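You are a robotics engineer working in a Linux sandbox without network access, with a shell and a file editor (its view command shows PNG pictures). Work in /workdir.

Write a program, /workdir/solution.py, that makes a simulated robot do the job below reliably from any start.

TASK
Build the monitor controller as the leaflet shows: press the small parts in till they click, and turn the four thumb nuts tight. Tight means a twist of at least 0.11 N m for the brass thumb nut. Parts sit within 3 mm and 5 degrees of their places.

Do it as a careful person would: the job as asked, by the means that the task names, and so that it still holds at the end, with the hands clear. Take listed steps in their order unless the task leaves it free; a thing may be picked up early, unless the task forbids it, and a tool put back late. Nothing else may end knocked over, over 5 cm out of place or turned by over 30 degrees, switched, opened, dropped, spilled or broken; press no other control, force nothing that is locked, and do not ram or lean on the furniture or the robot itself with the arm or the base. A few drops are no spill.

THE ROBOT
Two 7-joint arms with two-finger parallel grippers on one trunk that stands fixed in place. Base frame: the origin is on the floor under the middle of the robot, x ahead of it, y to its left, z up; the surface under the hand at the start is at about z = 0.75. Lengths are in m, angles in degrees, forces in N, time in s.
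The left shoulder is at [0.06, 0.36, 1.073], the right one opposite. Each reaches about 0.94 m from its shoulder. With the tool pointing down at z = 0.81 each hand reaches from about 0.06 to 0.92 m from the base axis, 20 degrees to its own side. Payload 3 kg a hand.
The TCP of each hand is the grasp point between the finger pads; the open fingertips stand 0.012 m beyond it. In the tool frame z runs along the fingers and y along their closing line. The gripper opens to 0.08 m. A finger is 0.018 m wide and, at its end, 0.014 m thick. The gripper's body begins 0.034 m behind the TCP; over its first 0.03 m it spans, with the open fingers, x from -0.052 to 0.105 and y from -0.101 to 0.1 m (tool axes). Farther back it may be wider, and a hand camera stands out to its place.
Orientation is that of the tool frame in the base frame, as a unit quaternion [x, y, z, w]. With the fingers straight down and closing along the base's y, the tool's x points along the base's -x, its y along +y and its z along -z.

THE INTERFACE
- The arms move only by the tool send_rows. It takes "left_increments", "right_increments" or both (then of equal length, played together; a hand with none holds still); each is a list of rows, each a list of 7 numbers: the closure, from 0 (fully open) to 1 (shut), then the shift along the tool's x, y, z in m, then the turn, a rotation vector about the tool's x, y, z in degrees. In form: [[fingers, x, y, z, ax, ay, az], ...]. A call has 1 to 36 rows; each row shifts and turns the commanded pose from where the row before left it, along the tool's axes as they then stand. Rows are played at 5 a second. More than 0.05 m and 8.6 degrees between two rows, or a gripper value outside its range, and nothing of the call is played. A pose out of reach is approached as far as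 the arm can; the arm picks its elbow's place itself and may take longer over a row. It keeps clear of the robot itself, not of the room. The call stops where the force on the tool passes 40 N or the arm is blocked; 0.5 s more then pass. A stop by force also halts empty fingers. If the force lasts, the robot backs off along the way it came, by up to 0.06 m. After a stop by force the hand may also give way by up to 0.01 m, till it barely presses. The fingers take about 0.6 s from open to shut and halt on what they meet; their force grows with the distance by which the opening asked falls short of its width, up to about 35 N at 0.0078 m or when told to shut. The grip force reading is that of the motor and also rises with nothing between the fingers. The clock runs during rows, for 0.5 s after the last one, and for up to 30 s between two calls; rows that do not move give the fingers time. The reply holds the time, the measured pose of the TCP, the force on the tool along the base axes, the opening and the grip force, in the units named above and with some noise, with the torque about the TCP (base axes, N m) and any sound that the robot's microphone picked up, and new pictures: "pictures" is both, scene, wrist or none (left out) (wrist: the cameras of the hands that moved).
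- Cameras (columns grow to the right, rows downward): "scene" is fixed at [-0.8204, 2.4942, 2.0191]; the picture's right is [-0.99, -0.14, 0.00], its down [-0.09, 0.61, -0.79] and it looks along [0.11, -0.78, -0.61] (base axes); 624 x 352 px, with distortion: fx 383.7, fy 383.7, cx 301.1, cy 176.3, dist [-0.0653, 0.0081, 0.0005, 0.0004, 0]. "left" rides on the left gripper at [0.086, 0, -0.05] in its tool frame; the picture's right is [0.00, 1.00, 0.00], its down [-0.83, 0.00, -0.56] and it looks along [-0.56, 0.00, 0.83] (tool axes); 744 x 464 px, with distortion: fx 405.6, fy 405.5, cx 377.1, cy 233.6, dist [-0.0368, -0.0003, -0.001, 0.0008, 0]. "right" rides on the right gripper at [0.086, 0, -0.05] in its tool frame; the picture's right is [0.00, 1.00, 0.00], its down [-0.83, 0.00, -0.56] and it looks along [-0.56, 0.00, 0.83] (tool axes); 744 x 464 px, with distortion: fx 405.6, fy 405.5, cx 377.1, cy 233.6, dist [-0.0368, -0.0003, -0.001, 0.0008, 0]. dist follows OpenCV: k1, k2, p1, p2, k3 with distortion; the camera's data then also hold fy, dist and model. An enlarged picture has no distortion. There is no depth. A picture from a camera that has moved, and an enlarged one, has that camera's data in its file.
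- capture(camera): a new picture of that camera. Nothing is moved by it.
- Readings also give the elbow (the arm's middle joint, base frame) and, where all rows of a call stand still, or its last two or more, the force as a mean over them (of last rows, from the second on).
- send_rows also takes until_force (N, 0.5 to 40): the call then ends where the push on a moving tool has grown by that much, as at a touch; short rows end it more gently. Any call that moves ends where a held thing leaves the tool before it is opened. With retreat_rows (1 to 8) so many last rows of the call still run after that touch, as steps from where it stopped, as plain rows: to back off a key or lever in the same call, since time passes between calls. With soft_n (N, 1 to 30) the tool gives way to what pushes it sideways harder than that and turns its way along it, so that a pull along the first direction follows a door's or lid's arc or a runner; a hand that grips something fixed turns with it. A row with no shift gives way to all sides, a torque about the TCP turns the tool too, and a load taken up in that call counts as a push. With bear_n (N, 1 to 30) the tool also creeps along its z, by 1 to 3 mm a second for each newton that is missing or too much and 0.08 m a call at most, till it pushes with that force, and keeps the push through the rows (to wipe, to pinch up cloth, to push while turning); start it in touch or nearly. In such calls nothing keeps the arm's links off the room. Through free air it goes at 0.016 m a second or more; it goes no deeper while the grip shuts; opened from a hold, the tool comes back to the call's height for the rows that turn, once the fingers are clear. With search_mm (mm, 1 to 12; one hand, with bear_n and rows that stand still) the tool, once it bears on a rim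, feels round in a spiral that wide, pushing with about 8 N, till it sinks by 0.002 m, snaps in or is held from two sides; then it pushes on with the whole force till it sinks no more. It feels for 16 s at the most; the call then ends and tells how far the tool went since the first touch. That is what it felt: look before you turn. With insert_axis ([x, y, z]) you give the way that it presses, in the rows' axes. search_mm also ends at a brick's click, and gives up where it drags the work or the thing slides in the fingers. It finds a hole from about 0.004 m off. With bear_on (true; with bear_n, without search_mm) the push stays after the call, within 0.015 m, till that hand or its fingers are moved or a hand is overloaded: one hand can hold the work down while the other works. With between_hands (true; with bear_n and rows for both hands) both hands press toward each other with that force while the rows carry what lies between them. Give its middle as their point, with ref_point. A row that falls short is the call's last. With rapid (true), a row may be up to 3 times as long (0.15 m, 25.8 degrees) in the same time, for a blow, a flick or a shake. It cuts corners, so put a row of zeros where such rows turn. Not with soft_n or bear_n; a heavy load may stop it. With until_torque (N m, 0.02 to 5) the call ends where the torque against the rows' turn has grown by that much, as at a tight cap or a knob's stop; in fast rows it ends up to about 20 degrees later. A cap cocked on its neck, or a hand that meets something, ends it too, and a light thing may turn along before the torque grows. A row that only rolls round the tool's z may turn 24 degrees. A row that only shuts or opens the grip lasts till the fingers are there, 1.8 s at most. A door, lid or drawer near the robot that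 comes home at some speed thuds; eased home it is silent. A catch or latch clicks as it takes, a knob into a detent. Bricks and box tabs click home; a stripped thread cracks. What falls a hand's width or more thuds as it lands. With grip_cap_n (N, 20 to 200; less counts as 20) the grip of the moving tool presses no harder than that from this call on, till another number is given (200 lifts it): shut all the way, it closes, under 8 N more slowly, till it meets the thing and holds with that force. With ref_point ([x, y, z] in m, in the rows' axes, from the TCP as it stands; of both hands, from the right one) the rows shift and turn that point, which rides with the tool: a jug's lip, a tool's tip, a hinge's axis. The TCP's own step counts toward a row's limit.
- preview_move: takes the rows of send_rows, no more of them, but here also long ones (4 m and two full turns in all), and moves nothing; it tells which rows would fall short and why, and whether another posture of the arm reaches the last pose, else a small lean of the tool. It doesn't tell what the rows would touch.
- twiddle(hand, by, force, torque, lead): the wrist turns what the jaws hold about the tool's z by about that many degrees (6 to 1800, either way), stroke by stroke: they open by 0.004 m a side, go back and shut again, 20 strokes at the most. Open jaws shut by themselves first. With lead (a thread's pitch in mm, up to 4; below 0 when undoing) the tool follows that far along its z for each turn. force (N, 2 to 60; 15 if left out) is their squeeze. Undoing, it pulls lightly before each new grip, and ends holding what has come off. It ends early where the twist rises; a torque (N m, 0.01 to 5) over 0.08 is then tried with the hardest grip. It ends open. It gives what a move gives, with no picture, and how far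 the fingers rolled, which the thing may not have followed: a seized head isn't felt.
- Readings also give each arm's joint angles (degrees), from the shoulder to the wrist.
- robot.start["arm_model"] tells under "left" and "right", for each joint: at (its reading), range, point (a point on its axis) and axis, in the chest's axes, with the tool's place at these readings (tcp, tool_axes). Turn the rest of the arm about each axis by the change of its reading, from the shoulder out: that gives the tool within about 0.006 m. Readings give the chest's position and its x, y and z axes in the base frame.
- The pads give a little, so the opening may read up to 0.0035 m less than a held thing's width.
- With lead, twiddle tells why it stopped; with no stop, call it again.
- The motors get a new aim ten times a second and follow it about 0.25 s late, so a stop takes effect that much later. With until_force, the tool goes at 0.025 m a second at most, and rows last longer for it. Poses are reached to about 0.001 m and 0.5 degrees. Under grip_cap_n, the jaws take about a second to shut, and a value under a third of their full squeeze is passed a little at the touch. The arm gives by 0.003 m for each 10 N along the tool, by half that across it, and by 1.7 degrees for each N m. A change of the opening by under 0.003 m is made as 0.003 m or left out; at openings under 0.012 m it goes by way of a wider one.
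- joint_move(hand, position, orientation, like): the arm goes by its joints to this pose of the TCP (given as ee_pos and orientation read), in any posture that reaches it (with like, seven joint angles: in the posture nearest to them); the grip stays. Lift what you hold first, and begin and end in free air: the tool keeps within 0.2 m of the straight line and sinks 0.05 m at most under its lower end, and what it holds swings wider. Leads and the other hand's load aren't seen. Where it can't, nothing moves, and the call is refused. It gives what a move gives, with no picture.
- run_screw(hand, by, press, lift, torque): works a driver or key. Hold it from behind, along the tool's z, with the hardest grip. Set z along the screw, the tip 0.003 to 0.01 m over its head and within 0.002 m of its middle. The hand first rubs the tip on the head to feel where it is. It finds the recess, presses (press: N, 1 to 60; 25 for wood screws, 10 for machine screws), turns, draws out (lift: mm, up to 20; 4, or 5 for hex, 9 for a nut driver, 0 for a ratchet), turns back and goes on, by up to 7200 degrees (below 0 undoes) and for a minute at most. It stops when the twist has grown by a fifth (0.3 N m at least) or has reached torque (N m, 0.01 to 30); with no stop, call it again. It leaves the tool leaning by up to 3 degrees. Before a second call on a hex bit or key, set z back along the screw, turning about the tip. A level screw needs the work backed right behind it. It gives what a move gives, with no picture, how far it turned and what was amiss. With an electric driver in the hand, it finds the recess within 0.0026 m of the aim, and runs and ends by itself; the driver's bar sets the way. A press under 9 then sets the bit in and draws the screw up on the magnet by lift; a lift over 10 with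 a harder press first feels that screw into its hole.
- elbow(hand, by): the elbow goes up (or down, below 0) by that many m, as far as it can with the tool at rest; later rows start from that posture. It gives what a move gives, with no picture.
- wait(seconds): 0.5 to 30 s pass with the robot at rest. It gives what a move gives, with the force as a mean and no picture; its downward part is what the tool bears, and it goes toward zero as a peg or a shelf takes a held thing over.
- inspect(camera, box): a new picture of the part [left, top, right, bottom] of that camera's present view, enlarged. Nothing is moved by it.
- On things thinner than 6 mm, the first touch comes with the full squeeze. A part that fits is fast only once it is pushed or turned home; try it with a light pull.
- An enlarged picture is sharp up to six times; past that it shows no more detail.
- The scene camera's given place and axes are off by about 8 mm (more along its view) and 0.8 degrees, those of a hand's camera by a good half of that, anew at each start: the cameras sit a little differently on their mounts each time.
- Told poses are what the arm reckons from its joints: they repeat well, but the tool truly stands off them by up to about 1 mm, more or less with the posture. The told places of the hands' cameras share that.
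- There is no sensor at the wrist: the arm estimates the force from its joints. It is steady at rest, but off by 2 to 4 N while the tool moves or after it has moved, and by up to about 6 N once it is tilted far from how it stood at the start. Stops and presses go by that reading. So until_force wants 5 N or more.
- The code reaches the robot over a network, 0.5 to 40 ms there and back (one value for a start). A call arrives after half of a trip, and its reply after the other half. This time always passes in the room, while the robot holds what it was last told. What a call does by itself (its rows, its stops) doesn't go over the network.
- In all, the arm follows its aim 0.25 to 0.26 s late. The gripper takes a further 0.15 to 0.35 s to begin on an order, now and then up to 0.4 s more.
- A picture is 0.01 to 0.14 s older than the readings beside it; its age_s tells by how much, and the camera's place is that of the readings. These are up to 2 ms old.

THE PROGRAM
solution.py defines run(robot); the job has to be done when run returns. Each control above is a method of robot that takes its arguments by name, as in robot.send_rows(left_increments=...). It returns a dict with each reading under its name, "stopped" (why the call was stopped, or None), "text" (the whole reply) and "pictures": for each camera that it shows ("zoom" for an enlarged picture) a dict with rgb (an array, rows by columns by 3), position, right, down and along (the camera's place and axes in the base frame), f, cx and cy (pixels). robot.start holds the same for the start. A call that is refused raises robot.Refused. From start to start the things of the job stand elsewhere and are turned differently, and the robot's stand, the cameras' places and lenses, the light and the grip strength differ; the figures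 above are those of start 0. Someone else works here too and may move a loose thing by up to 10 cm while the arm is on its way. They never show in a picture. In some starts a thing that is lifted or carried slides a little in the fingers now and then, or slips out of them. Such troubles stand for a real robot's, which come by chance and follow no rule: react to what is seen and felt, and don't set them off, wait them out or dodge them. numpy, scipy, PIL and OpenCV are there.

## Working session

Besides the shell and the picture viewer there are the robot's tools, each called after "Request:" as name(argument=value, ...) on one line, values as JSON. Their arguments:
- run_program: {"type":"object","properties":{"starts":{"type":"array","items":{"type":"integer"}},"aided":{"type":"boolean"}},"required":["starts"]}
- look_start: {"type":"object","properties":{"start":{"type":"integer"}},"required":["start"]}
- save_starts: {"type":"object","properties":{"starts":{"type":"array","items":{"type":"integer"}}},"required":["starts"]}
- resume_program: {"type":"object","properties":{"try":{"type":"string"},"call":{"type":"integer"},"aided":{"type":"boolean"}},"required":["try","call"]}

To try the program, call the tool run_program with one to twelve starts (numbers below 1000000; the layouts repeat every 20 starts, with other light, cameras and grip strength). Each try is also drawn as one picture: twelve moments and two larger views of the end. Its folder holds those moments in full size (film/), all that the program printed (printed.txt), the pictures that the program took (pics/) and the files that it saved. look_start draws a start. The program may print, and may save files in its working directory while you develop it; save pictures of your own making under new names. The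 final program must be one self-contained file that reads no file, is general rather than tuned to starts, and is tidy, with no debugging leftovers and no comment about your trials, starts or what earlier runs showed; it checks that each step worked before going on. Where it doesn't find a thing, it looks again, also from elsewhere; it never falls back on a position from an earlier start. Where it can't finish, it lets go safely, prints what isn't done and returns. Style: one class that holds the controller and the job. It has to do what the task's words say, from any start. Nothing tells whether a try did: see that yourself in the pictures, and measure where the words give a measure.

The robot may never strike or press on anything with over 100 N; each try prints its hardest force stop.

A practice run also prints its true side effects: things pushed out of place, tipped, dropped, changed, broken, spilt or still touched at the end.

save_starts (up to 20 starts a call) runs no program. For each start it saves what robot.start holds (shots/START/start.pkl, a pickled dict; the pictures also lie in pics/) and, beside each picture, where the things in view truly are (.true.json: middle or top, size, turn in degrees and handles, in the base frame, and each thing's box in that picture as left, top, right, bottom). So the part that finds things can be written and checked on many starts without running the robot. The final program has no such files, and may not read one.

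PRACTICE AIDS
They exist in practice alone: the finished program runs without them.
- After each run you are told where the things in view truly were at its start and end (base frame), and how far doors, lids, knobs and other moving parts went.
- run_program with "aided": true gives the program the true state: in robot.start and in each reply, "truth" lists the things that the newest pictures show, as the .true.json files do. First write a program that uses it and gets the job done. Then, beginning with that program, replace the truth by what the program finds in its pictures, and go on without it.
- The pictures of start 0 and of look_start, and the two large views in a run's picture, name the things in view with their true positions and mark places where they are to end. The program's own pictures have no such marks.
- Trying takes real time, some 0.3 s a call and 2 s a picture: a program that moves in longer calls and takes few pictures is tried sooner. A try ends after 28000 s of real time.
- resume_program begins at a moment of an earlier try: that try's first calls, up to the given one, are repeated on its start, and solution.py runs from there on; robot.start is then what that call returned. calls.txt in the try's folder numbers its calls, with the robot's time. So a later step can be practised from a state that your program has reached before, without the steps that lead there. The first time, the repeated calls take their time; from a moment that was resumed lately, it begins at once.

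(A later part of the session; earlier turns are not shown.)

```bash
cd /workdir/runs/053_start41 && grep -v -e ' stock ' log.txt | awk '($1>690&&$1<1075)' | cut -c1-210 | grep -v -e 'sight_load' | head -100
```

```text
 694 hand_over nut 0.57 (516.7,-4.7,887.2 y-112.5 t45.3) moved [0.1, 0.0, 0.5] [1.0, -0.1, -0.6] truth[0.2, 1.2, 0.8] y90.0 t52
 700 insert right width 17.2
 707 sight_work base 0.49 (672.1,5.0,755.7 y19.7 t0.1) moved [1.4, -0.0, 0.0] [-0.0, 0.0, 0.0] truth[-1.0, -0.9, 1.3] y-160.0 t0
 711 sight_work base 0.42 (671.7,4.7,755.7 y19.3 t0.1) moved [-0.4, -0.2, 0.0] [-0.0, 0.0, -0.4] truth[-0.7, -0.7, 1.3] y-160.0 t0
 711 sight_work base 0.42 (671.6,4.7,755.7 y19.2 t0.1) moved [-0.5, -0.2, 0.0] [-0.0, 0.0, -0.5] truth[-0.6, -0.7, 1.3] y-160.0 t0
 713 feel insert touch left [-0.2, -0.8, 7.0] F [-0.7, -0.5, -1.0] h 5.0
 714   in (605,4,826 y79 lean2) False
 717 STOP twiddle the jaws are shut, and hold nothing
 717 twiddle [604.6, 5.1, 825.4] ['fingers rolled: 0.0', 'strokes: 0'] [-0.09, -0.08, 0.09]
 719 STOP twiddle the jaws are shut, and hold nothing
 719 twiddle [604.7, 3.8, 824.4] ['fingers rolled: 0.0', 'strokes: 0'] [-0.04, 0.01, 0.11]
 721 STOP twiddle the jaws are shut, and hold nothing
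 721 twiddle [603.9, 3.6, 824.2] ['fingers rolled: 0.0', 'strokes: 0'] [0.15, -0.01, 0.08]
 724 !! Trouble with the nut: the right hand doesn't get to where it should
 755 ===== nut 13 sim 1149.8 real 1488
 760 study nut 0.62 (623.2,-21.2,808.4 y-88.0 t50.6) moved [0.0, -0.0, 0.1] [0.2, 0.0, -0.0] truth[0.6, -0.1, -0.1] y115.0 t50
 760 take nut left (610,-13,821 y-41 lean12) cost 1.7 touch 24 room 2.8
 769 take nut 0.56 (622.7,-20.1,808.2 y-121.2 t50.7) moved [-0.5, 1.1, -0.2] [-0.0, -0.0, -0.1] truth[1.1, -1.2, 0.2] y115.0 t50
 772   held 17.0 of 18.5 miss [0.4, 0.0, 0.2]
 780 feel set_down touch left [-0.1, 0.6, 2.6] F [0.7, 0.6, 0.9] 
 782 set down (508,-17,797 y-120 lean45)
 796 study nut 0.73 (517.5,-0.2,756.6 y58.1 t1.0) moved [0.0, 0.0, -0.0] [0.1, 0.1, -0.2] truth[-0.6, 0.2, 0.6] y50.0 t0
 796 take nut left (518,-0,774 y-58 lean1) cost 2.9 touch 24 room 6.7
 805 take nut 0.7 (517.1,-0.1,756.9 y46.7 t1.0) moved [-0.4, 0.1, 0.0] [-0.0, 0.0, -0.0] truth[-0.2, 0.2, 0.3] y50.0 t0
 808   held 16.3 of 18.5 miss [0.8, 0.0, 0.4]
 811 insert left width 16.3
 815 sight_work base 0.58 (670.9,4.9,755.6 y19.5 t0.4) moved [-0.2, -0.3, 0.0] [-0.0, 0.0, 0.2] truth[0.1, 0.3, 1.4] y-161.0 t0
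 819 sight_work base 0.48 (670.3,4.5,755.6 y19.5 t0.4) moved [-0.7, -0.3, 0.0] [-0.0, 0.0, -0.0] truth[0.8, 0.6, 1.4] y-161.0 t0
 821 feel insert touch left [0.3, 0.7, 8.4] F [-2.7, 4.3, 1.8] h 6.4
 824 sight_work base 0.47 (668.7,4.1,755.6 y20.0 t0.4) moved [-1.5, -0.4, 0.0] [-0.0, 0.0, 0.5] truth[0.3, 1.1, 1.4] y-160.0 t0
 826 feel insert touch left [0.1, -0.3, 10.8] F [-1.2, 0.7, 0.8] h 8.8
 829 sight_work base 0.47 (668.6,4.4,755.6 y20.2 t0.4) moved [-0.2, 0.3, 0.0] [0.0, 0.0, 0.2] truth[0.4, 0.8, 1.4] y-160.0 t0
 831 feel insert touch left [0.3, -0.6, 6.1] F [-0.3, 0.2, 0.2] h 4.0
 832   in (602,5,827 y-84 lean2) False
 835 twiddle [599.6, 6.7, 822.4] ['fingers rolled: 720.0', 'strokes: 5'] [0.04, -0.2, 0.03]
 837 twiddle [597.8, 4.1, 821.8] ['fingers rolled: 720.0', 'strokes: 5'] [0.0, -0.05, -0.04]
 839 twiddle [597.2, 6.9, 819.3] ['fingers rolled: 720.0', 'strokes: 5'] [-0.07, -0.24, -0.01]
 841 STOP twiddle the twist at the wrist rose to the torque asked for
 841 twiddle [602.4, 3.7, 820.2] ['fingers rolled: 18.0', 'strokes: 2'] [-0.07, -0.03, 0.08]
 845 sight_work base 0.42 (663.9,6.4,755.6 y19.6 t0.4) moved [-5.0, 1.3, -0.0] [-0.0, -0.0, -0.6] truth[1.1, -0.2, 1.4] y-160.0 t0
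 845 sight_work base 0.42 (663.7,6.3,755.6 y19.7 t0.4) moved [-5.2, 1.2, 0.0] [-0.0, -0.0, -0.5] truth[1.3, -0.1, 1.4] y-160.0 t0
 846 confirm nut 0.63 (597.1,5.8,804.6 y19.8 t0.2) moved [0.2, 0.4, 1.4] [-0.3, 0.2, 0.0] truth[0.8, 0.2, 0.7] y0.0 t0
 846 ===== nut 14 sim 1420.1 real 1899
 858 study nut 0.76 (655.9,-243.1,757.5 y2.5 t1.0) moved [0.0, -0.0, 0.0] [-0.6, -0.1, 0.1] truth[0.1, 0.0, -0.3] y81.0 t0
 858 take nut right (656,-243,774 y59 lean1) cost 3.7 touch 24 room 6.6
 863 take nut 0.74 (656.3,-242.7,757.0 y179.0 t1.0) moved [0.4, 0.5, 0.1] [-0.0, 0.0, 0.0] truth[-0.3, -0.4, 0.2] y81.0 t0
 866   held 16.3 of 18.5 miss [-0.0, 0.0, 0.1]
 868 insert right width 16.3
 874 sight_work base 0.45 (664.1,6.5,755.6 y19.4 t0.4) moved [0.4, 0.3, 0.0] [0.0, 0.0, -0.3] truth[0.9, -0.3, 1.4] y-160.0 t0
 878 sight_work base 0.45 (664.8,6.9,755.6 y19.5 t0.4) moved [0.7, 0.4, 0.0] [0.0, -0.0, 0.1] truth[0.2, -0.7, 1.4] y-160.0 t0
 880 feel insert touch left [0.6, -0.2, 8.0] F [0.0, -0.2, 0.5] h 6.0
 883 sight_work base 0.41 (665.6,6.9,755.6 y20.4 t0.4) moved [0.8, 0.1, 0.0] [0.0, -0.0, 0.8] truth[-0.6, -0.8, 1.4] y-160.0 t0
 883 sight_work base 0.41 (665.7,6.9,755.6 y20.4 t0.4) moved [1.0, 0.0, 0.0] [0.0, -0.0, 0.9] truth[-0.7, -0.7, 1.4] y-160.0 t0
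 885 feel insert touch left [0.5, 0.6, 11.3] F [-0.4, 0.4, 0.1] h 9.3
 888 sight_work base 0.39 (665.9,6.8,755.6 y20.5 t0.4) moved [0.1, -0.1, 0.0] [0.0, -0.0, 0.1] truth[-0.9, -0.6, 1.4] y-160.0 t0
 888 sight_work base 0.4 (666.0,6.7,755.6 y20.4 t0.4) moved [0.3, -0.2, 0.0] [0.0, -0.0, -0.0] truth[-1.0, -0.5, 1.4] y-160.0 t0
 890 feel insert touch left [0.2, -0.0, 8.3] F [-0.3, -0.1, -1.2] h 6.4
 893 sight_work base 0.44 (665.5,6.6,755.6 y20.4 t0.4) moved [-0.6, -0.1, 0.0] [0.0, -0.0, -0.0] truth[-0.5, -0.4, 1.4] y-160.0 t0
 893 sight_work base 0.44 (665.4,6.8,755.6 y20.4 t0.4) moved [-0.7, 0.0, 0.0] [0.0, -0.0, 0.1] truth[-0.4, -0.6, 1.4] y-160.0 t0
 895 feel insert touch left [-0.3, 0.3, 5.2] F [-0.2, -0.8, -0.2] h 3.2
 896   in (732,7,826 y95 lean4) False
 899 twiddle [733.8, 5.1, 823.6] ['fingers rolled: 720.0', 'strokes: 5'] [0.0, -0.08, -0.13]
 901 twiddle [734.1, 5.4, 819.4] ['fingers rolled: 720.0', 'strokes: 5'] [0.09, -0.13, -0.18]
 903 twiddle [734.4, 4.8, 820.4] ['fingers rolled: 720.0', 'strokes: 5'] [0.02, -0.12, 0.01]
 905 STOP twiddle the twist at the wrist rose to the torque asked for
 905 twiddle [732.0, 5.6, 820.6] ['fingers rolled: 51.0', 'strokes: 2'] [0.08, -0.18, -0.04]
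 910 sight_work base 0.48 (669.9,4.1,755.6 y19.5 t0.4) moved [4.2, 0.6, 0.0] [0.0, -0.0, -0.9] truth[-0.9, 0.1, 1.4] y-161.0 t0
 911 confirm nut 0.64 (736.5,4.0,805.4 y19.5 t0.5) moved [-0.1, -0.1, 2.2] [0.0, -0.3, 0.0] truth[-0.5, 0.0, -0.1] y89.0 t0
 911 !! Trouble with the nut: the nut isn't home
 942 ===== nut 14 sim 1678.6 real 2398
 952 study nut 0.62 (736.4,4.0,803.8 y-27.0 t1.0) moved [0.0, -0.0, -0.0] [0.0, -0.0, 0.1] truth[-0.4, -0.1, 1.5] y89.0 t0
 952 take nut left (736,4,821 y-68 lean1) cost 2.2 touch 24 room 6.0
 956 take nut 0.63 (735.8,3.5,803.8 y171.7 t0.9) moved [-0.7, -0.5, 0.1] [0.0, -0.0, 0.0] truth[0.2, 0.5, 1.4] y89.0 t0
 959   held 16.3 of 18.5 miss [0.3, 0.0, 0.3]
 962 STOP twiddle the twist at the wrist rose to the torque asked for
 962 twiddle [735.7, 3.9, 820.5] ['fingers rolled: 55.0', 'strokes: 2'] [0.07, 0.0, 0.05]
 966 sight_work base 0.23 (670.3,4.2,755.5 y19.8 t0.7) moved [1.1, -0.9, 0.0] [-0.0, -0.0, 0.4] truth[-1.4, 0.2, 1.5] y-161.0 t0
 966 sight_work base 0.24 (670.4,4.2,755.5 y19.8 t0.7) moved [1.1, -0.9, 0.0] [-0.0, -0.0, 0.4] truth[-1.5, 0.1, 1.5] y-161.0 t0
 966 !! Trouble with the nut: the base has moved
 995 ===== nut 14 sim 1765.9 real 2484
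1002 study nut 0.7 (736.2,4.1,804.7 y172.4 t0.7) moved [-0.0, 0.0, 0.0] [0.3, -0.1, 0.1] truth[-0.2, -0.0, 0.6] y78.0 t0
1002 take nut left (736,4,822 y-71 lean1) cost 2.3 touch 24 room 6.7
1010 take nut 0.63 (736.0,4.3,804.6 y3.7 t0.7) moved [-0.2, 0.3, -0.0] [0.0, -0.0, -0.0] truth[0.0, -0.3, 0.6] y78.0 t0
1013   held 16.8 of 18.5 miss [0.3, 0.0, -0.0]
1016 STOP twiddle the twist at the wrist rose to the torque asked for
1016 twiddle [736.0, 5.3, 821.0] ['fingers rolled: 2.0', 'strokes: 2'] [0.0, -0.1, 0.04]
1020 sight_work base 0.32 (670.5,5.2,755.4 y20.4 t0.7) moved [1.6, -0.6, 0.0] [-0.0, -0.0, 1.3] truth[-1.6, -0.9, 1.6] y-160.0 t0
1020 sight_work base 0.32 (670.5,5.2,755.4 y20.5 t0.7) moved [1.7, -0.6, 0.0] [0.0, -0.0, 1.3] truth[-1.7, -0.9, 1.6] y-160.0 t0
1021 confirm nut 0.56 (737.5,5.8,803.0 y20.4 t0.8) moved [-0.0, -0.3, 0.4] [0.2, -0.2, -0.0] truth[-1.5, -0.7, 2.2] y69.0 t0
1021 ===== nut 15 sim 1819.6 real 2538
1030 study nut 0.77 (510.0,-184.8,757.4 y2.1 t0.7) moved [-0.0, -0.0, 0.0] [-0.0, -0.0, -0.2] truth[0.0, -0.2, -0.2] y117.0 t0
1030 take nut right (510,-185,774 y63 lean1) cost 4.1 touch 24 room 6.7
1034 take nut 0.73 (510.5,-184.6,756.9 y-42.5 t0.6) moved [0.5, 0.2, 0.1] [-0.0, 0.0, -0.0] truth[-0.5, -0.3, 0.3] y117.0 t0
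1037   held 17.2 of 18.5 miss [-0.0, 0.0, 0.3]
1039 insert right width 17.2
1044 sight_work base 0.35 (670.4,4.8,755.4 y19.4 t0.7) moved [-0.1, -0.4, 0.0] [-0.0, -0.0, -1.1] truth[-1.6, -0.5, 1.6] y-160.0 t0
1044 sight_work base 0.35 (670.4,4.8,755.4 y19.4 t0.7) moved [-0.1, -0.4, 0.0] [-0.0, -0.0, -1.1] truth[-1.6, -0.5, 1.6] y-160.0 t0
1048 sight_work base 0.35 (670.6,5.0,755.4 y19.7 t0.7) moved [0.2, 0.2, 0.0] [0.0, -0.0, 0.3] truth[-1.7, -0.7, 1.6] y-160.0 t0
1048 sight_work base 0.34 (668.7,4.3,755.4 y19.8 t0.7) moved [-1.7, -0.5, 0.0] [0.0, -0.0, 0.4] truth[0.2, 0.0, 1.6] y-160.0 t0
1050 feel insert touch left [0.3, 0.5, 7.3] F [0.8, 0.3, 0.1] h 5.3
```

```bash
cd /workdir/runs/053_start41 && grep -v -e ' stock ' log.txt | awk '($1>=1034&&$1<1085)' | cut -c1-200 | head -50; ls o10[3-9]*
```

```text
1034 take nut 0.73 (510.5,-184.6,756.9 y-42.5 t0.6) moved [0.5, 0.2, 0.1] [-0.0, 0.0, -0.0] truth[-0.5, -0.3, 0.3] y117.0 t0
1037   held 17.2 of 18.5 miss [-0.0, 0.0, 0.3]
1039 sight_load nut 0.65 (510.3,-183.8,782.0 y62.7 t0.9) moved [-0.7, 0.0, -0.8] [0.0, 0.1, 0.0] truth[-0.3, -1.1, 1.3] y117.0 t0
1039 insert right width 17.2
1043 sight_load nut 0.64 (662.6,73.7,844.6 y65.6 t0.3) moved [0.1, 0.0, -0.2] [0.0, 0.3, -0.0] truth[-0.7, -0.7, 0.6] y120.0 t1
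1044 sight_work base 0.35 (670.4,4.8,755.4 y19.4 t0.7) moved [-0.1, -0.4, 0.0] [-0.0, -0.0, -1.1] truth[-1.6, -0.5, 1.6] y-160.0 t0
1044 sight_work base 0.35 (670.4,4.8,755.4 y19.4 t0.7) moved [-0.1, -0.4, 0.0] [-0.0, -0.0, -1.1] truth[-1.6, -0.5, 1.6] y-160.0 t0
1047 sight_load nut 0.65 (722.1,46.0,819.7 y64.6 t0.5) moved [0.2, 0.0, -0.1] [0.0, 0.1, -0.0] truth[-0.1, -1.0, 0.5] y119.0 t0
1048 sight_work base 0.35 (670.6,5.0,755.4 y19.7 t0.7) moved [0.2, 0.2, 0.0] [0.0, -0.0, 0.3] truth[-1.7, -0.7, 1.6] y-160.0 t0
1048 sight_work base 0.34 (668.7,4.3,755.4 y19.8 t0.7) moved [-1.7, -0.5, 0.0] [0.0, -0.0, 0.4] truth[0.2, 0.0, 1.6] y-160.0 t0
1050 feel insert touch left [0.3, 0.5, 7.3] F [0.8, 0.3, 0.1] h 5.3
1052 sight_load nut 0.62 (720.8,45.5,816.2 y64.6 t1.4) moved [0.5, -0.0, 0.0] [0.1, -1.1, 0.0] truth[0.2, 0.6, -1.0] y140.0 t2
1053 sight_work base 0.33 (669.7,5.6,755.4 y19.8 t0.7) moved [1.0, 1.3, 0.0] [0.0, 0.0, 0.0] truth[1.2, -0.3, 5.6] y-160.0 t2
1053 sight_work base 0.34 (669.9,5.6,755.4 y19.8 t0.7) moved [1.2, 1.4, -0.0] [0.0, 0.0, 0.0] truth[1.0, -0.4, 5.6] y-160.0 t2
1055 feel insert touch left [0.5, 0.8, 8.8] F [-1.4, 0.6, -1.3] h 6.8
1057 sight_load nut 0.64 (722.4,46.8,816.1 y64.7 t1.6) moved [0.2, 0.0, 0.0] [0.0, -0.8, 0.0] truth[0.6, 1.3, -0.8] y133.0 t3
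1058 sight_work base 0.31 (670.7,6.9,755.4 y19.8 t0.7) moved [0.9, 1.3, 0.0] [0.0, 0.0, 0.0] truth[1.1, 0.3, 5.6] y-160.0 t3
1058 sight_work base 0.32 (671.6,7.3,755.4 y19.8 t0.7) moved [1.7, 1.7, -0.0] [0.0, 0.0, -0.0] truth[0.3, -0.0, 5.6] y-160.0 t3
1060 feel insert touch left [0.8, 1.1, 8.7] F [-0.2, 1.2, -0.9] h 6.7
1063 sight_load nut 0.64 (723.8,49.1,818.0 y65.2 t1.4) moved [-0.2, -0.0, -0.0] [0.0, -1.0, 0.0] truth[0.3, 1.0, -0.7] y133.0 t3
1064 sight_work base 0.19 (672.0,7.6,755.4 y19.7 t0.7) moved [0.4, 0.3, 0.0] [0.0, -0.0, -0.1] truth[1.8, 1.7, 6.6] y-160.0 t3
1064 sight_work base 0.29 (673.2,9.3,755.4 y20.2 t0.7) moved [1.6, 2.0, -0.0] [0.0, 0.0, 0.4] truth[0.7, -0.0, 6.6] y-160.0 t3
1064 !! Trouble with the nut: the base has moved
1071 STOP send_rows stopped in row 6 (right hand): the force on the tool passed its limit at 48 N (the readings are from after the stop); the commanded pose is now the measured one
1071 !! Trouble with the nut: stopped in row 6 (right hand): the force on the tool passed its limit at 48 N (the readings are from after the stop); the commanded pose is now the measured one
1075 STOP send_rows stopped in row 6 (right hand): the force on the tool passed its limit at 48 N (the readings are from after the stop); the commanded pose is now the measured one
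1075 !! Trouble with the nut: stopped in row 6 (right hand): the force on the tool passed its limit at 48 N (the readings are from after the stop); the commanded pose is now the measured one
1081 STOP send_rows stopped in row 6 (right hand): the force on the tool passed its limit at 55 N (the readings are from after the stop); the commanded pose is now the measured one
1081 !! Trouble with the nut: stopped in row 6 (right hand): the force on the tool passed its limit at 55 N (the readings are from after the stop); the commanded pose is now the measured one
o1030_study_nut.jpg
o1034_take_nut.jpg
o1039_sight_load_nut.jpg
o1043_sight_load_nut.jpg
o1044_sight_work_base.jpg
o1047_sight_load_nut.jpg
o1048_sight_work_base.jpg
o1052_sight_load_nut.jpg
o1053_sight_work_base.jpg
o1057_sight_load_nut.jpg
o1058_sight_work_base.jpg
o1063_sight_load_nut.jpg
o1064_sight_work_base.jpg
```

```bash
cd /workdir/runs && for d in 045_* 047_* 053_*; do awk -v d=$d '/===== /{s=$3; if(s=="nut")printf " /"} /sight_work base/{z=$NF; for(i=1;i<=NF;i++) if($i ~ /^truth/){e=$(i+2); sub(/]/,"",e)}} s=="nut" && /feel insert/{printf " %s", $NF; n=1} s=="nut" && /hold nothing/{printf " NONE"} END{if(n)print "  zerr",e,d}' $d/log.txt 2>/dev/null | grep zerr | sed -e 's/  */ /g' | cut -c1-200; done; grep -v ' stock ' 053_start41/log.txt | awk '($1>=655&&$1<714)' | cut -c1-170
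```

```text
 / 4.1 / 3.7 / 4.1 / 4.4 zerr 0.1 045_start5
 / 4.4 / 4.4 / / / 4.5 / 2.3 zerr -1.6 045_start6
 / 4.3 / 4.1 / 4.5 / 4.5 zerr 0.1 045_start9
 / 4.3 zerr 0.0 047_start11
 / / 5.5 8.8 6.5 3.3 / 4.2 / 4.3 / / 5.8 7.9 4.4 / zerr 0.6 047_start12
 / 4.5 / 3.7 / 4.4 / 3.9 zerr -0.0 047_start17
 / 4.4 / 4.0 / 4.1 / 4.1 zerr 0.2 047_start18
 / 4.9 zerr 0.9 047_start19
 / 4.0 / 4.5 / 4.5 / 4.4 zerr 0.1 047_start24
 / 4.3 / 4.2 / 4.6 / 4.3 zerr 0.1 053_start40
 / 5.7 8.5 5.5 8.6 3.8 / 5.0 NONE NONE NONE / 6.4 8.8 4.0 / 6.0 9.3 6.4 3.2 / / / 5.3 6.8 6.7 zerr 6.6 053_start41
 / 5.1 8.1 4.0 / 4.6 / / 3.0 / 2.3 zerr -1.6 053_start51
 / 3.9 / 4.2 / 4.1 / 4.2 zerr -0.0 053_start53
 / 4.9 / 4.8 / 4.7 / 4.8 zerr 0.4 053_start54
 / / / / 3.2 / / 2.4 / / / / 2.3 / / / / / / / / / / / / zerr -1.4 053_start56
 / 3.9 / 3.6 / 4.0 / / 3.8 zerr 0.1 053_start59
 664 study nut 0.61 (484.5,-19.7,757.8 y-90.1 t89.6) moved [-0.0, -0.0, 0.0] [0.0, -0.2, -0.1] truth[-0.8, -0.3, 0.2] y91.0 t90
 664 take nut left (489,-20,769 y180 lean0) cost 8.5 touch 19 room 1.6
 676 take nut 0.46 (485.2,-19.7,759.1 y-90.0 t89.7) moved [0.7, -0.0, -0.1] [0.0, -0.0, 0.0] truth[-1.4, -0.3, -1.1] y91.0 t90
 679   held 7.4 of 9.0 miss [0.0, 0.0, 0.4]
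 681 sight_load nut 0.38 (485.2,-19.9,783.0 y180.0 t89.9) moved [0.2, 0.1, 0.2] [0.0, 0.1, 0.0] truth[-1.5, -0.2, -0.1] y91.0 t90
 686 sight_load nut 0.28 (516.9,-0.7,887.2 y-116.5 t51.9) moved [-0.0, 0.0, -0.0] [0.0, -0.1, 0.0] truth[0.1, -2.3, 1.2] y90.0 t53
 686 sight_load nut 0.35 (516.6,-4.8,886.6 y-111.7 t44.6) moved [-2.4, -0.1, 2.5] [1.5, -8.8, 1.4] truth[0.3, 1.2, 1.3] y90.0 t53
 694 hand_over nut 0.57 (516.7,-4.7,887.2 y-112.5 t45.3) moved [0.1, 0.0, 0.5] [1.0, -0.1, -0.6] truth[0.2, 1.2, 0.8] y90.0 t52
 700 insert right width 17.2
 706 sight_load nut 0.55 (539.6,17.5,844.9 y79.4 t1.3) moved [-0.3, -0.1, -0.2] [-0.1, -1.1, -0.0] truth[0.4, 1.7, -0.6] y118.0 t8
 707 sight_work base 0.49 (672.1,5.0,755.7 y19.7 t0.1) moved [1.4, -0.0, 0.0] [-0.0, 0.0, 0.0] truth[-1.0, -0.9, 1.3] y-160.0 t0
 710 sight_load nut 0.58 (604.7,5.6,819.7 y79.8 t1.5) moved [-0.1, -0.0, 0.0] [-0.1, -1.7, -0.0] truth[0.3, 1.5, -1.5] y118.0 t7
 711 sight_work base 0.42 (671.7,4.7,755.7 y19.3 t0.1) moved [-0.4, -0.2, 0.0] [-0.0, 0.0, -0.4] truth[-0.7, -0.7, 1.3] y-160.0 t0
 711 sight_work base 0.42 (671.6,4.7,755.7 y19.2 t0.1) moved [-0.5, -0.2, 0.0] [-0.0, 0.0, -0.5] truth[-0.6, -0.7, 1.3] y-160.0 t0
 713 feel insert touch left [-0.2, -0.8, 7.0] F [-0.7, -0.5, -1.0] h 5.0
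```

```bash
cd /workdir/runs/053_start56 && awk '($1>=655)' log.txt | grep -v -e 'sight_load' -e ' twiddle \[' -e '=====' -e '  in (' -e ' insert ' | sed -e 's/moved \[[^]]*\] \[[^]]*\]//' | cut -c1-165 | head -130
```

```text
 659 sight_work base 0.36 (724.4,108.9,756.1 y-2.0 t0.6)  truth[-1.1, 0.3, 0.9] y178.0 t0
 660 confirm cover 0.44 (723.8,108.5,801.4 y-1.8 t0.9)  truth[-0.8, -0.5, 0.1] y-2.0 t0
 660 !! Trouble with the nut: the nut is out of reach
 692 stock 17 s (724.3,108.4,755.9 y-2.1 t0.7) nut[633, -207, 764] nut[672, -188, 764] nut[772, -165, 763] nut[872, -11, 756]
 692 !! Trouble with the nut: the nut is out of reach
 716 stock 47 s (723.0,105.9,758.6 y-1.8 t0.1) nut[633, -207, 764] nut[673, -188, 764] nut[772, -165, 763] nut[872, -11, 755]
 716 !! Trouble with the nut: the nut is out of reach
 743 stock 28 s (723.1,106.3,758.3 y-1.8 t0.3) nut[672, -188, 764] nut[633, -207, 764] nut[772, -165, 763] nut[853, 504, 759]
 750 study nut 0.72 (672.8,-187.0,758.0 y71.9 t1.1)  truth[-0.9, 0.1, -0.8] y-123.0 t0
 750 take nut right (673,-187,774 y55 lean1) cost 3.3 touch 24 room 6.5
 755 take nut 0.7 (673.1,-185.9,757.0 y39.6 t1.1)  truth[-1.2, -1.0, 0.2] y-123.0 t0
 758   held 17.3 of 18.5 miss [0.4, 0.0, -0.0]
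 766 sight_work base 0.63 (723.7,108.8,758.3 y-2.1 t0.3)  truth[-0.7, 0.3, -1.3] y178.0 t0
 770 sight_work base 0.54 (724.1,108.6,758.3 y-2.1 t0.3)  truth[-1.1, 0.6, -1.3] y178.0 t0
 782 STOP twiddle the twist at the wrist rose to the torque asked for
 787 sight_work base 0.45 (722.5,109.7,758.3 y-2.5 t0.3)  truth[-0.5, 0.4, -1.3] y178.0 t0
 788 confirm nut 0.7 (658.5,90.2,805.9 y-2.4 t0.3)  truth[-0.5, -0.1, -0.7] y-108.0 t0
 798 study nut 0.62 (771.3,-164.1,758.3 y-4.9 t2.6)  truth[-0.5, 0.0, -1.0] y-174.0 t0
 798 take nut right (772,-164,774 y61 lean3) cost 5.4 touch 24 room 6.0
 802 take nut 0.68 (771.4,-163.7,757.1 y121.3 t2.5)  truth[-0.6, -0.5, 0.1] y-174.0 t0
 805   held 17.0 of 18.5 miss [-0.3, 0.0, -0.0]
 809 STOP send_rows stopped in row 6 (right hand): the held thing left the tool; the commanded pose is now the measured one
 809 !! Trouble with the nut: stopped in row 6 (right hand): the held thing left the tool; the commanded pose is now the measured one
 839 stock 19 s (721.0,109.7,758.6 y-2.4 t0.1) nut[633, -207, 764] nut[701, -53, 762] nut[854, 504, 759]
 845 study nut 0.64 (700.2,-52.9,758.6 y10.9 t1.8)  truth[-0.3, 0.1, -1.4] y-170.0 t0
 845 take nut left (701,-53,774 y-10 lean2) cost 4.2 touch 24 room 3.0
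 854 take nut 0.62 (700.0,-52.4,757.0 y49.9 t1.7)  truth[-0.1, -0.5, 0.3] y-170.0 t0
 857   held 16.3 of 18.5 miss [0.7, 0.0, 1.1]
 864 sight_work base 0.59 (722.0,110.7,758.6 y-2.5 t0.1)  truth[0.0, -0.7, -1.6] y178.0 t0
 868 sight_work base 0.53 (721.0,110.6,758.6 y-2.6 t0.1)  truth[1.0, -0.6, -1.6] y178.0 t0
 880 STOP twiddle the twist at the wrist rose to the torque asked for
 884 sight_work base 0.42 (717.8,111.1,758.6 y-2.2 t0.1)  truth[1.3, -0.1, -1.6] y178.0 t0
 884 sight_work base 0.42 (717.7,111.1,758.6 y-2.2 t0.1)  truth[1.3, -0.1, -1.6] y178.0 t0
 885 confirm nut 0.64 (655.6,135.7,805.5 y-2.2 t0.2)  truth[0.4, -0.7, -0.3] y113.0 t0
 893 study nut 0.69 (633.6,-206.0,757.7 y-9.7 t1.4)  truth[-0.7, 0.0, -0.5] y-119.0 t0
 893 take nut right (638,-203,774 y39 lean1) cost 1.0 touch 36 room 3.1
 897 take nut 0.67 (634.2,-205.1,757.1 y69.3 t1.4)  truth[-1.4, -0.9, 0.2] y-119.0 t0
 900   held 16.2 of 18.5 miss [-0.1, 0.0, 0.2]
 908 feel set_down touch left [-0.4, -0.1, 1.8] F [0.1, -0.3, -0.5] 
 910 set down (570,10,802 y75 lean1)
 925 study nut 0.71 (567.8,3.3,757.5 y-2.6 t0.7)  truth[0.3, -0.3, -0.3] y-82.0 t0
 925 take nut left (568,3,774 y-81 lean1) cost 3.8 touch 24 room 6.6
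 932 take nut 0.71 (567.6,3.2,756.9 y-126.3 t0.7)  truth[0.5, -0.2, 0.3] y-82.0 t0
 935   held 17.3 of 18.5 miss [-0.3, 0.0, 0.3]
 943 sight_work base 0.31 (716.8,110.8,758.6 y-2.3 t0.1)  truth[2.2, 0.2, -1.6] y178.0 t0
 943 sight_work base 0.3 (716.9,110.3,758.6 y-1.9 t0.1)  truth[2.1, 0.7, -1.6] y178.0 t0
 943 !! Trouble with the nut: the base has moved
 949 feel set_down touch left [0.0, 0.1, 1.7] F [-0.9, 1.5, -0.7] 
 951 set down (569,4,802 y-75 lean0)
 979 stock 7 s (719.6,109.4,756.1 y-2.2 t0.3) nut[657, 135, 810] nut[569, 4, 763]
 988 study nut 0.66 (656.7,135.4,805.0 y156.9 t1.5)  truth[-0.6, -0.5, 0.2] y113.0 t0
 988 take nut left (653,145,822 y-70 lean1) cost 4.4 touch 18 room 0.3
 992 take nut 0.66 (656.5,135.5,804.9 y-144.6 t1.4)  truth[-0.4, -0.6, 0.3] y113.0 t0
 995 !! Trouble with the nut: the fingers shut to 13.8 mm on the nut
1022 stock 8 s (719.6,109.6,756.1 y-2.3 t0.4) nut[570, 4, 763] nut[656, 91, 809]
1032 study nut 0.69 (655.5,91.7,804.8 y-14.6 t1.0)  truth[-0.4, -0.7, 0.4] y-108.0 t0
1032 take nut right (653,102,823 y100 lean15) cost 5.5 touch 8 room 0.7
1040 take nut 0.6 (655.8,92.3,804.9 y-95.3 t0.9)  truth[-0.7, -1.3, 0.3] y-108.0 t0
1043 !! Trouble with the nut: the fingers shut to 0.0 mm on the nut
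1072 stock 20 s (717.5,106.2,758.6 y0.6 t0.0) nut[570, 4, 762] nut[857, 507, 759]
1082 study nut 0.7 (569.2,4.9,757.5 y15.0 t0.6)  truth[-0.2, 0.0, -0.2] y-75.0 t0
1082 take nut left (569,5,774 y-81 lean1) cost 3.9 touch 24 room 6.7
1088 take nut 0.72 (569.1,4.8,756.9 y129.1 t0.6)  truth[-0.1, 0.2, 0.3] y-75.0 t0
1091   held 17.3 of 18.5 miss [0.1, 0.0, -0.0]
1098 sight_work base 0.3 (716.8,106.8,758.6 y0.7 t0.0)  truth[1.2, 1.2, -1.6] y-180.0 t0
1098 sight_work base 0.31 (716.6,107.6,758.6 y0.1 t0.0)  truth[1.4, 0.4, -1.6] y-180.0 t0
1102 sight_work base 0.3 (716.8,107.4,758.6 y0.1 t0.0)  truth[1.2, 0.6, -1.6] y-180.0 t0
1102 sight_work base 0.3 (718.1,107.0,758.6 y0.7 t0.0)  truth[-0.1, 1.0, -1.6] y-180.0 t0
1114 STOP twiddle the twist at the wrist rose to the torque asked for
1118 sight_work base 0.24 (717.0,108.5,758.6 y-0.6 t0.0)  truth[1.0, -0.5, -1.6] y-180.0 t0
1118 sight_work base 0.24 (716.8,108.5,758.6 y-0.7 t0.0)  truth[1.2, -0.5, -1.6] y-180.0 t0
1118 !! Trouble with the nut: the base has moved
1147 stock 17 s (716.9,105.8,758.6 y1.0 t0.0) nut[782, 86, 810] nut[857, 507, 759]
1158 study nut 0.65 (781.1,85.9,805.0 y0.8 t1.2)  truth[-0.1, 0.0, 0.3] y-75.0 t0
1158 take nut left (781,86,822 y-69 lean1) cost 2.5 touch 24 room 4.1
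1162 take nut 0.65 (780.9,86.2,804.9 y170.6 t1.1)  truth[0.1, -0.3, 0.3] y-75.0 t0
1165   held 17.3 of 18.5 miss [-0.1, 0.0, -0.7]
1168 STOP twiddle the twist at the wrist rose to the torque asked for
1172 sight_work base 0.27 (716.7,107.2,758.6 y0.8 t0.0)  truth[1.3, 0.8, -1.6] y-180.0 t0
1172 sight_work base 0.26 (716.1,108.8,758.6 y-0.7 t0.0)  truth[1.9, -0.8, -1.6] y-180.0 t0
1172 !! Trouble with the nut: the base has moved
1200 stock 15 s (717.4,106.3,758.4 y0.9 t0.2) nut[782, 86, 810] nut[857, 507, 759]
1210 study nut 0.68 (781.0,86.9,805.0 y-0.5 t0.9)  truth[0.0, 0.2, 0.3] y-81.0 t0
1210 take nut left (781,87,822 y-62 lean1) cost 2.4 touch 24 room 4.3
1214 take nut 0.66 (780.9,87.0,805.0 y-31.9 t0.9)  truth[0.1, 0.1, 0.3] y-81.0 t0
1217   held 16.2 of 18.5 miss [0.1, 0.0, 0.3]
1220 STOP twiddle the twist at the wrist rose to the torque asked for
1224 sight_work base 0.34 (717.3,108.0,758.4 y0.1 t0.2)  truth[0.7, 0.1, -1.4] y-180.0 t0
1224 sight_work base 0.37 (717.4,108.5,758.4 y-0.2 t0.2)  truth[0.6, -0.4, -1.4] y-180.0 t0
1225 confirm nut 0.66 (780.1,86.3,805.3 y-0.3 t0.3)  truth[0.9, 0.7, -0.1] y-84.0 t0
1233 study nut 0.24 (854.8,515.4,758.8 y42.1 t89.0)  truth[-77.7, -424.2, 52.1] y-84.0 t0
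1233 !! Trouble with the nut: the nut isn't where it was seen
1258 stock 16 s (717.1,106.2,758.6 y0.2 t0.1) nut[665, 113, 776]
1269 study nut 0.11 (667.5,114.7,766.2 y-43.5 t86.7)  truth[-8.5, 19.4, 44.5] y115.0 t0
1269 !! Trouble with the nut: the nut isn't where it was seen
1295 stock 16 s (717.4,106.4,758.3 y0.4 t0.3)
1295 !! Trouble with the nut: no nut is to be seen
1319 stock 18 s (717.6,107.8,758.6 y0.1 t0.1)
1319 !! Trouble with the nut: no nut is to be seen
1344 stock 19 s (717.6,105.3,758.6 y1.2 t0.1)
1344 !! Trouble with the nut: no nut is to be seen
1369 stock 11 s (718.4,107.4,756.6 y-0.1 t0.2) nut[782, 86, 810]
1379 study nut 0.71 (781.2,86.7,804.9 y3.3 t0.8)  truth[-0.2, 0.2, 0.3] y-84.0 t0
1379 !! Trouble with the nut: there is no way to grasp the nut
1410 stock 14 s (718.4,107.3,756.4 y0.1 t0.3) nut[655, 130, 810]
1419 study nut 0.66 (654.8,130.3,804.7 y85.5 t0.6)  truth[0.2, -0.2, 0.5] y115.0 t0
1419 !! Trouble with the nut: there is no way to grasp the nut
1445 stock 19 s (718.5,107.2,756.2 y0.3 t0.4) nut[782, 86, 809]
1456 study nut 0.72 (780.9,86.6,805.1 y118.7 t0.3)  truth[0.1, 0.4, 0.1] y-84.0 t0
1456 !! Trouble with the nut: there is no way to grasp the nut
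1482 stock 18 s (718.8,107.0,755.9 y0.4 t0.6) nut[656, 85, 809]
1492 study nut 0.7 (654.9,86.0,805.3 y-15.5 t0.8)  truth[0.2, -0.0, -0.0] y-105.0 t0
1492 take nut left (655,85,828 y-71 lean15) cost 5.4 touch 9 room 0.5
1496 take nut 0.64 (655.0,86.4,805.2 y-86.1 t0.8)  truth[0.1, -0.3, 0.0] y-105.0 t0
1499   held 16.6 of 18.5 miss [-0.5, 0.0, 0.2]
1500 STOP send_rows stopped in row 3 (left hand): the held thing left the tool; the commanded pose is now the measured one
1500 !! Trouble with the nut: stopped in row 3 (left hand): the held thing left the tool; the commanded pose is now the measured one
1529 stock 10 s (718.4,107.0,755.8 y0.5 t0.5) nut[655, 85, 809]
1538 study nut 0.7 (655.0,84.8,804.5 y9.4 t1.1)  truth[-1.0, 0.1, 0.7] y-104.0 t0
1538 !! Trouble with the nut: there is no way to grasp the nut
1543 !! Not built in: nut
1543 END built 14 of 15 sim 2891.5 real 3912
```

```bash
cd /workdir && cat src/20_vision.py && sed -n 150,238p src/25_search.py
```

```text
# Vision: a view is a picture with the pose of its camera and the hand that hides some of it.

def paint_maps(rgb):
    """How well each pixel matches each paint, from 0 to 1; light and dark have no bounds."""
    hue, saturation, value = cv2.split(cv2.cvtColor(rgb, cv2.COLOR_RGB2HSV))
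    channels = (((hue + 60) % 360 - 60, 4), (saturation, 0.1), (value, 14))
    maps = np.zeros((len(PAINTS),) + hue.shape, np.float32)
    for paint, *ranges in COLOURS:
        match = 1
        for (channel, blur), (low, high) in zip(channels, ranges):
            match = match * np.clip(np.minimum(channel - low, high - channel) / blur + 0.5, 0, 1)
        maps[PAINTS.index(paint)] = np.maximum(maps[PAINTS.index(paint)], match)
    maps[-1] = np.log(110 / (value + 12)) / 0.2 + 0.5
    maps[-2] = 5 - maps[-1]
    return maps.transpose(1, 2, 0)


def make_view(picture, tool, mount, gain, hand_form):
    """Its levels hold the colours, the paint shares and, last, where the hand isn't in the way."""
    rgb = cv2.GaussianBlur(picture["rgb"].astype(np.float32), (0, 0), 0.7) * np.float32(gain)
    centre = np.array([picture["cx"], picture["cy"]])
    pixels = np.dstack(np.meshgrid(np.arange(4, rgb.shape[1], 8), np.arange(4, rgb.shape[0], 8)))
    rays = np.dstack([(pixels - centre) / picture["f"], np.ones(pixels.shape[:2])])
    hidden = hides(hand_form, np.eye(4), mount[:3, 3], apply(mount, 300 * rays.reshape(-1, 3)))
    free = cv2.resize(cv2.erode(np.float32(~hidden).reshape(pixels.shape[:2]), None), rgb.shape[1::-1])
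    free[:8] = free[-8:] = free[:, :8] = free[:, -8:] = 0
    levels = [np.dstack([rgb, paint_maps(rgb), free])]
    while len(levels) < 5:
        levels.append(cv2.pyrDown(levels[-1]))
    return Record(rgb=rgb, levels=levels, focal=picture["f"], centre=centre, tool=tool, eye=tool @ mount,
                  hand=(hand_form, tool), screens=[])


def project(view, points):
    local = apply(inverse(view.eye), points)
    return local[..., :2] / np.maximum(local[..., 2:], 1) * view.focal + view.centre


def sample(view, pixels, level=0):
    """The colours and paint shares at some pixels (rows by columns by 2)."""
    return cv2.remap(view.levels[level], np.float32(pixels / 2 ** level), None, cv2.INTER_LINEAR,
                     borderMode=cv2.BORDER_REPLICATE)


def in_sight(view, form, pose, points):
    """The indices of those points of a shape that the picture shows."""
    pixels = project(view, points)
    shown = np.flatnonzero(((pixels > 2) & (pixels < np.array(view.rgb.shape[1::-1]) - 3)).all(1))
    for screen in [(form, pose), view.hand, *view.screens]:
        shown = shown[~hides(*screen, view.eye[:3, 3], points[shown])]
    return shown


def trace(view, form, pose, reach):
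    """Looks for each visible edge of a shape within reach of where the pose puts it.

    Gives, per sample, its place, the direction across it, the offset of the edge found and its strength.
    """
    edge = form.edge
    rays = apply(inverse(pose), view.eye[:3, 3]) - edge.point
    left, right = (rays * edge.left).sum(1) > 0, (rays * edge.right).sum(1) > 0
    used = np.flatnonzero((left != right) | (left & ~edge.smooth))
    used = used[in_sight(view, form, pose, apply(pose, edge.point[used]))]
    if len(used) < 3:
        return np.zeros((0, 9))
    points = apply(pose, edge.point[used])
    across = unit(np.cross(rays[used], edge.along[used]))
    across *= np.sign((across * (edge.left + edge.right)[used]).sum(1, keepdims=True) + 1e-9)
    across = across @ pose[:3, :3].T
    flat = across @ view.eye[:3, :2]
    pixel_size = apply(inverse(view.eye), points)[:, 2] / view.focal * norm(flat)
    stride = max(reach / np.median(pixel_size) / 8, 0.8)
    steps = np.arange(-10, 11)
    line = sample(view, project(view, points)[:, None] + unit(flat)[:, None] * (steps * stride)[:, None],
                  int(np.clip(np.log2(stride) + 0.3, 0, 4)))
    rows = np.arange(len(used))
    colour, paint = line[..., :3], line[rows, :, 3 + edge.paint[used]]
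    change = colour[:, 2:] - colour[:, :-2]
    change = norm(2 * change - change.mean(2, keepdims=True))
    strength = change[:, 1:-1] / ((colour[:, 4:] + colour[:, :-4]).mean(2) / 2 + 25)
    strength = strength ** 2 / (strength ** 2 + 0.2 ** 2)
    strength *= np.where((left != right)[used, None], 0.3 + 0.7 * np.clip(paint[:, :-4] - paint[:, 4:], 0, 1), 0.7)
    strength *= (change[:, 1:-1] >= change[:, :-2]) & (change[:, 1:-1] >= change[:, 2:])
    best = np.argmax(strength * np.exp(-(steps[2:-2] * stride * pixel_size[:, None] / reach) ** 2), axis=1)
    before, at, after = (change[rows, best + k] for k in range(3))
    offset = steps[best + 2] + np.clip((after - before) / (2 * (2 * at - before - after) + 1e-6), -1, 1)
    return np.c_[points, across, offset * stride * pixel_size, strength[rows, best], pixel_size, used]


def trusts(found, reach):
    """The weight of each traced sample; a whole picture counts as a dozen or so measurements."""
    offset, strength, pixel_size = found[:, 6:9].T
    noise = 0.08 + 0.5 * pixel_size
    return strength / (1 + (offset / np.maximum(reach / 3, noise / 2)) ** 2) / noise ** 2 * 16 / (len(found) + 20)


def fit(views, form, pose, spread, reach=3.0, axes=np.eye(4), finest=0.3):
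    """Moves a shape onto the edges in the views.

    spread is how far the first pose may be off: three shifts and three turns along the given axes.
    """
    stiffness = np.diag(1 / np.r_[spread[:3], np.radians(spread[3:])] ** 2)
    frame = np.kron(np.eye(2), axes[:3, :3])
    stiffness, moved = frame @ stiffness @ frame.T, np.zeros(6)
    pixel_size = min(norm(apply(pose, form.middle) - view.eye[:3, 3]) / view.focal for view in views)
    finest = max(finest, 2 * pixel_size)
    for scale in [*np.geomspace(max(reach, finest), finest, 2 + int(3 * np.log2(max(reach / finest, 1)))), finest]:
        middle = apply(pose, form.middle)
        matrix, pull = stiffness.copy(), -stiffness @ moved
        for view in views:
            found = trace(view, form, pose, scale)
            levers = np.c_[found[:, 3:6], np.cross(found[:, :3] - middle, found[:, 3:6])]
            weighted = levers.T * trusts(found, scale) / (1 + scale / 0.6) ** 2 * 2.25
            matrix += weighted @ levers
            pull += weighted @ found[:, 6]
        step = np.linalg.solve(matrix, pull)
        moved += step
        pose = shift(*(middle + step[:3])) @ turn(*np.degrees(step[3:])) @ shift(*-middle) @ pose
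    return pose


    shown = [view for view in views if sample(view, project(view, [[point]]), 3)[0, 0, -1] > 0.8]
    return sorted(shown, key=lambda view: norm(view.eye[:3, 3] - point) / view.focal)[:count]


def sweep(views, grid, height):
    """The mean of the views on a level grid of points, with how many of them see each point."""
    points = np.dstack([grid, np.full(grid.shape[:2], height)])
    total = 0
    for view in views:
        shown = sample(view, project(view, points), 1)
        total = total + np.dstack([shown[..., :-1] * shown[..., -1:], shown[..., -1]])
    return total[..., 3:-1] / np.maximum(total[..., -1:], 1e-3), total[..., -1]


def sightings(views, names, low, high, cell=2.0):
    """For each kind of part, the points within a box where its paint stands out, the clearest first.

    Wide patches of warm colour are cloth or floor. The clear cover shows as a darker patch of the mat.
    """
    grid = np.dstack(np.meshgrid(*(np.arange(a, b, cell) for a, b in zip(low[:2], high[:2]))))
    heights = np.arange(low[2], high[2], 3.5)
    maps = {name: [] for name in names}
    for height in heights:
        paints, seen = sweep(views, grid, height)
        trust = np.clip(seen / 2, 0, 1)
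        dark, shares = paints[..., -1], dict(zip(PAINTS, np.clip(paints, 0, 1).transpose(2, 0, 1)))

        def blur(share, width, weight=trust):
            return (cv2.GaussianBlur(share * weight, (0, 0), width / cell)
                    / (cv2.GaussianBlur(weight, (0, 0), width / cell) + 1e-3))

        warm = blur(np.max([shares[paint] for paint in ("brass", "orange", "yellow")], axis=0), 20)
        for name in names:
            share, width = shares[PAINTS[FORMS[name].paint]], np.sqrt(np.prod(np.sort(FORMS[name].size)[1:])) / 4
            contrast = blur(share, width) - blur(share, 2.5 * width)
            if name == "spacer":
                contrast = np.maximum(contrast, 0.5 * (blur(dark, 1) - blur(dark, 3)) * blur(share, 4) ** 2)
            if name == "cover":
                blue = trust * shares["mat"]
                contrast = (blur(dark, width, blue) - blur(dark, 2.5 * width, blue)) * blur(shares["mat"], width)
            maps[name].append((contrast - 2 * np.maximum(warm - 0.2, 0)) * trust)
    found = {}
    for name, stack in maps.items():
        stack = np.array(stack)
        best = stack.max(0)
        rows, columns = np.nonzero((best >= cv2.dilate(best, np.ones((7, 7)))) & (best > 0.08))
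        order = np.argsort(-best[rows, columns])
        found[name] = np.c_[grid[rows, columns], heights[stack.argmax(0)[rows, columns]], best[rows, columns]][order]
    return found


def find_mat(views):
    """The pose of the mat, or None if no blue patch has its size."""
    grid = np.dstack(np.meshgrid(np.arange(150, 1150, 5), np.arange(-750, 750, 5)))
    paints, seen = sweep(views, grid, MAT)
    blue = np.uint8((paints[..., PAINTS.index("mat")] > 0.5) & (seen > 0.5))
    count, labels, sizes, _ = cv2.connectedComponentsWithStats(cv2.morphologyEx(blue, cv2.MORPH_OPEN, None))
    if count < 2:
        return None
    middle, size, angle = cv2.minAreaRect(np.float32(grid[labels == 1 + sizes[1:, -1].argmax()]))
    if abs(np.sort(size) - MAT_FORM.size[:2]).max() > 35:
        return None
    pose = shift(*middle, MAT) @ turn(z=wrap(angle + 90 * (size[0] > size[1]), 180))
    return fit(views, MAT_FORM, pose, [20, 20, 0.1, 0.02, 0.02, 3], reach=25)


def calibrate(views, mount, mat):
    """Where a camera truly sits on its hand, from the edges of the open fingers and of the mat."""
    stiffness = np.diag(1 / np.r_[5, 5, 5, np.radians([0.6, 0.6, 0.6]), 30, 30, 1, np.radians([0.05, 0.05, 3])] ** 2)
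    moved = np.zeros(12)
    for reach in (12, 10, 8, 6, 4, 3, 2, 1.5, 1, 0.7, 0.5, 0.5):
        matrix, pull = stiffness.copy(), -stiffness @ moved
        for view in views:
            for form, pose, span in ((FINGER_EDGES, view.tool, reach), (MAT_FORM, mat, 2 * reach + 1)):
                hand = view.hand if form is MAT_FORM else (form, pose)
                found = trace(Record(**{**vars(view), "eye": view.tool @ mount, "hand": hand}), form, pose, span)
                points, across = apply(inverse(view.tool), found[:, :3]), found[:, 3:6] @ view.tool[:3, :3]
                of_mat = np.c_[found[:, 3:6], np.cross(found[:, :3] - mat[:3, 3], found[:, 3:6])] * (form is MAT_FORM)
                levers = np.c_[-across, -np.cross(points - mount[:3, 3], across), of_mat]
                weighted = levers.T * trusts(found, span) / (1 + reach / 0.6) ** 2
                matrix += weighted @ levers
                pull += weighted @ found[:, 6]
        step = np.linalg.solve(matrix, pull)
        moved += step
        mount = placed(turn(*np.degrees(step[3:6])) @ mount, mount[:3, 3] + step[:3])
        mat = placed(turn(*np.degrees(step[9:])) @ mat, mat[:3, 3] + step[6:9])
    return mount, mat
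```

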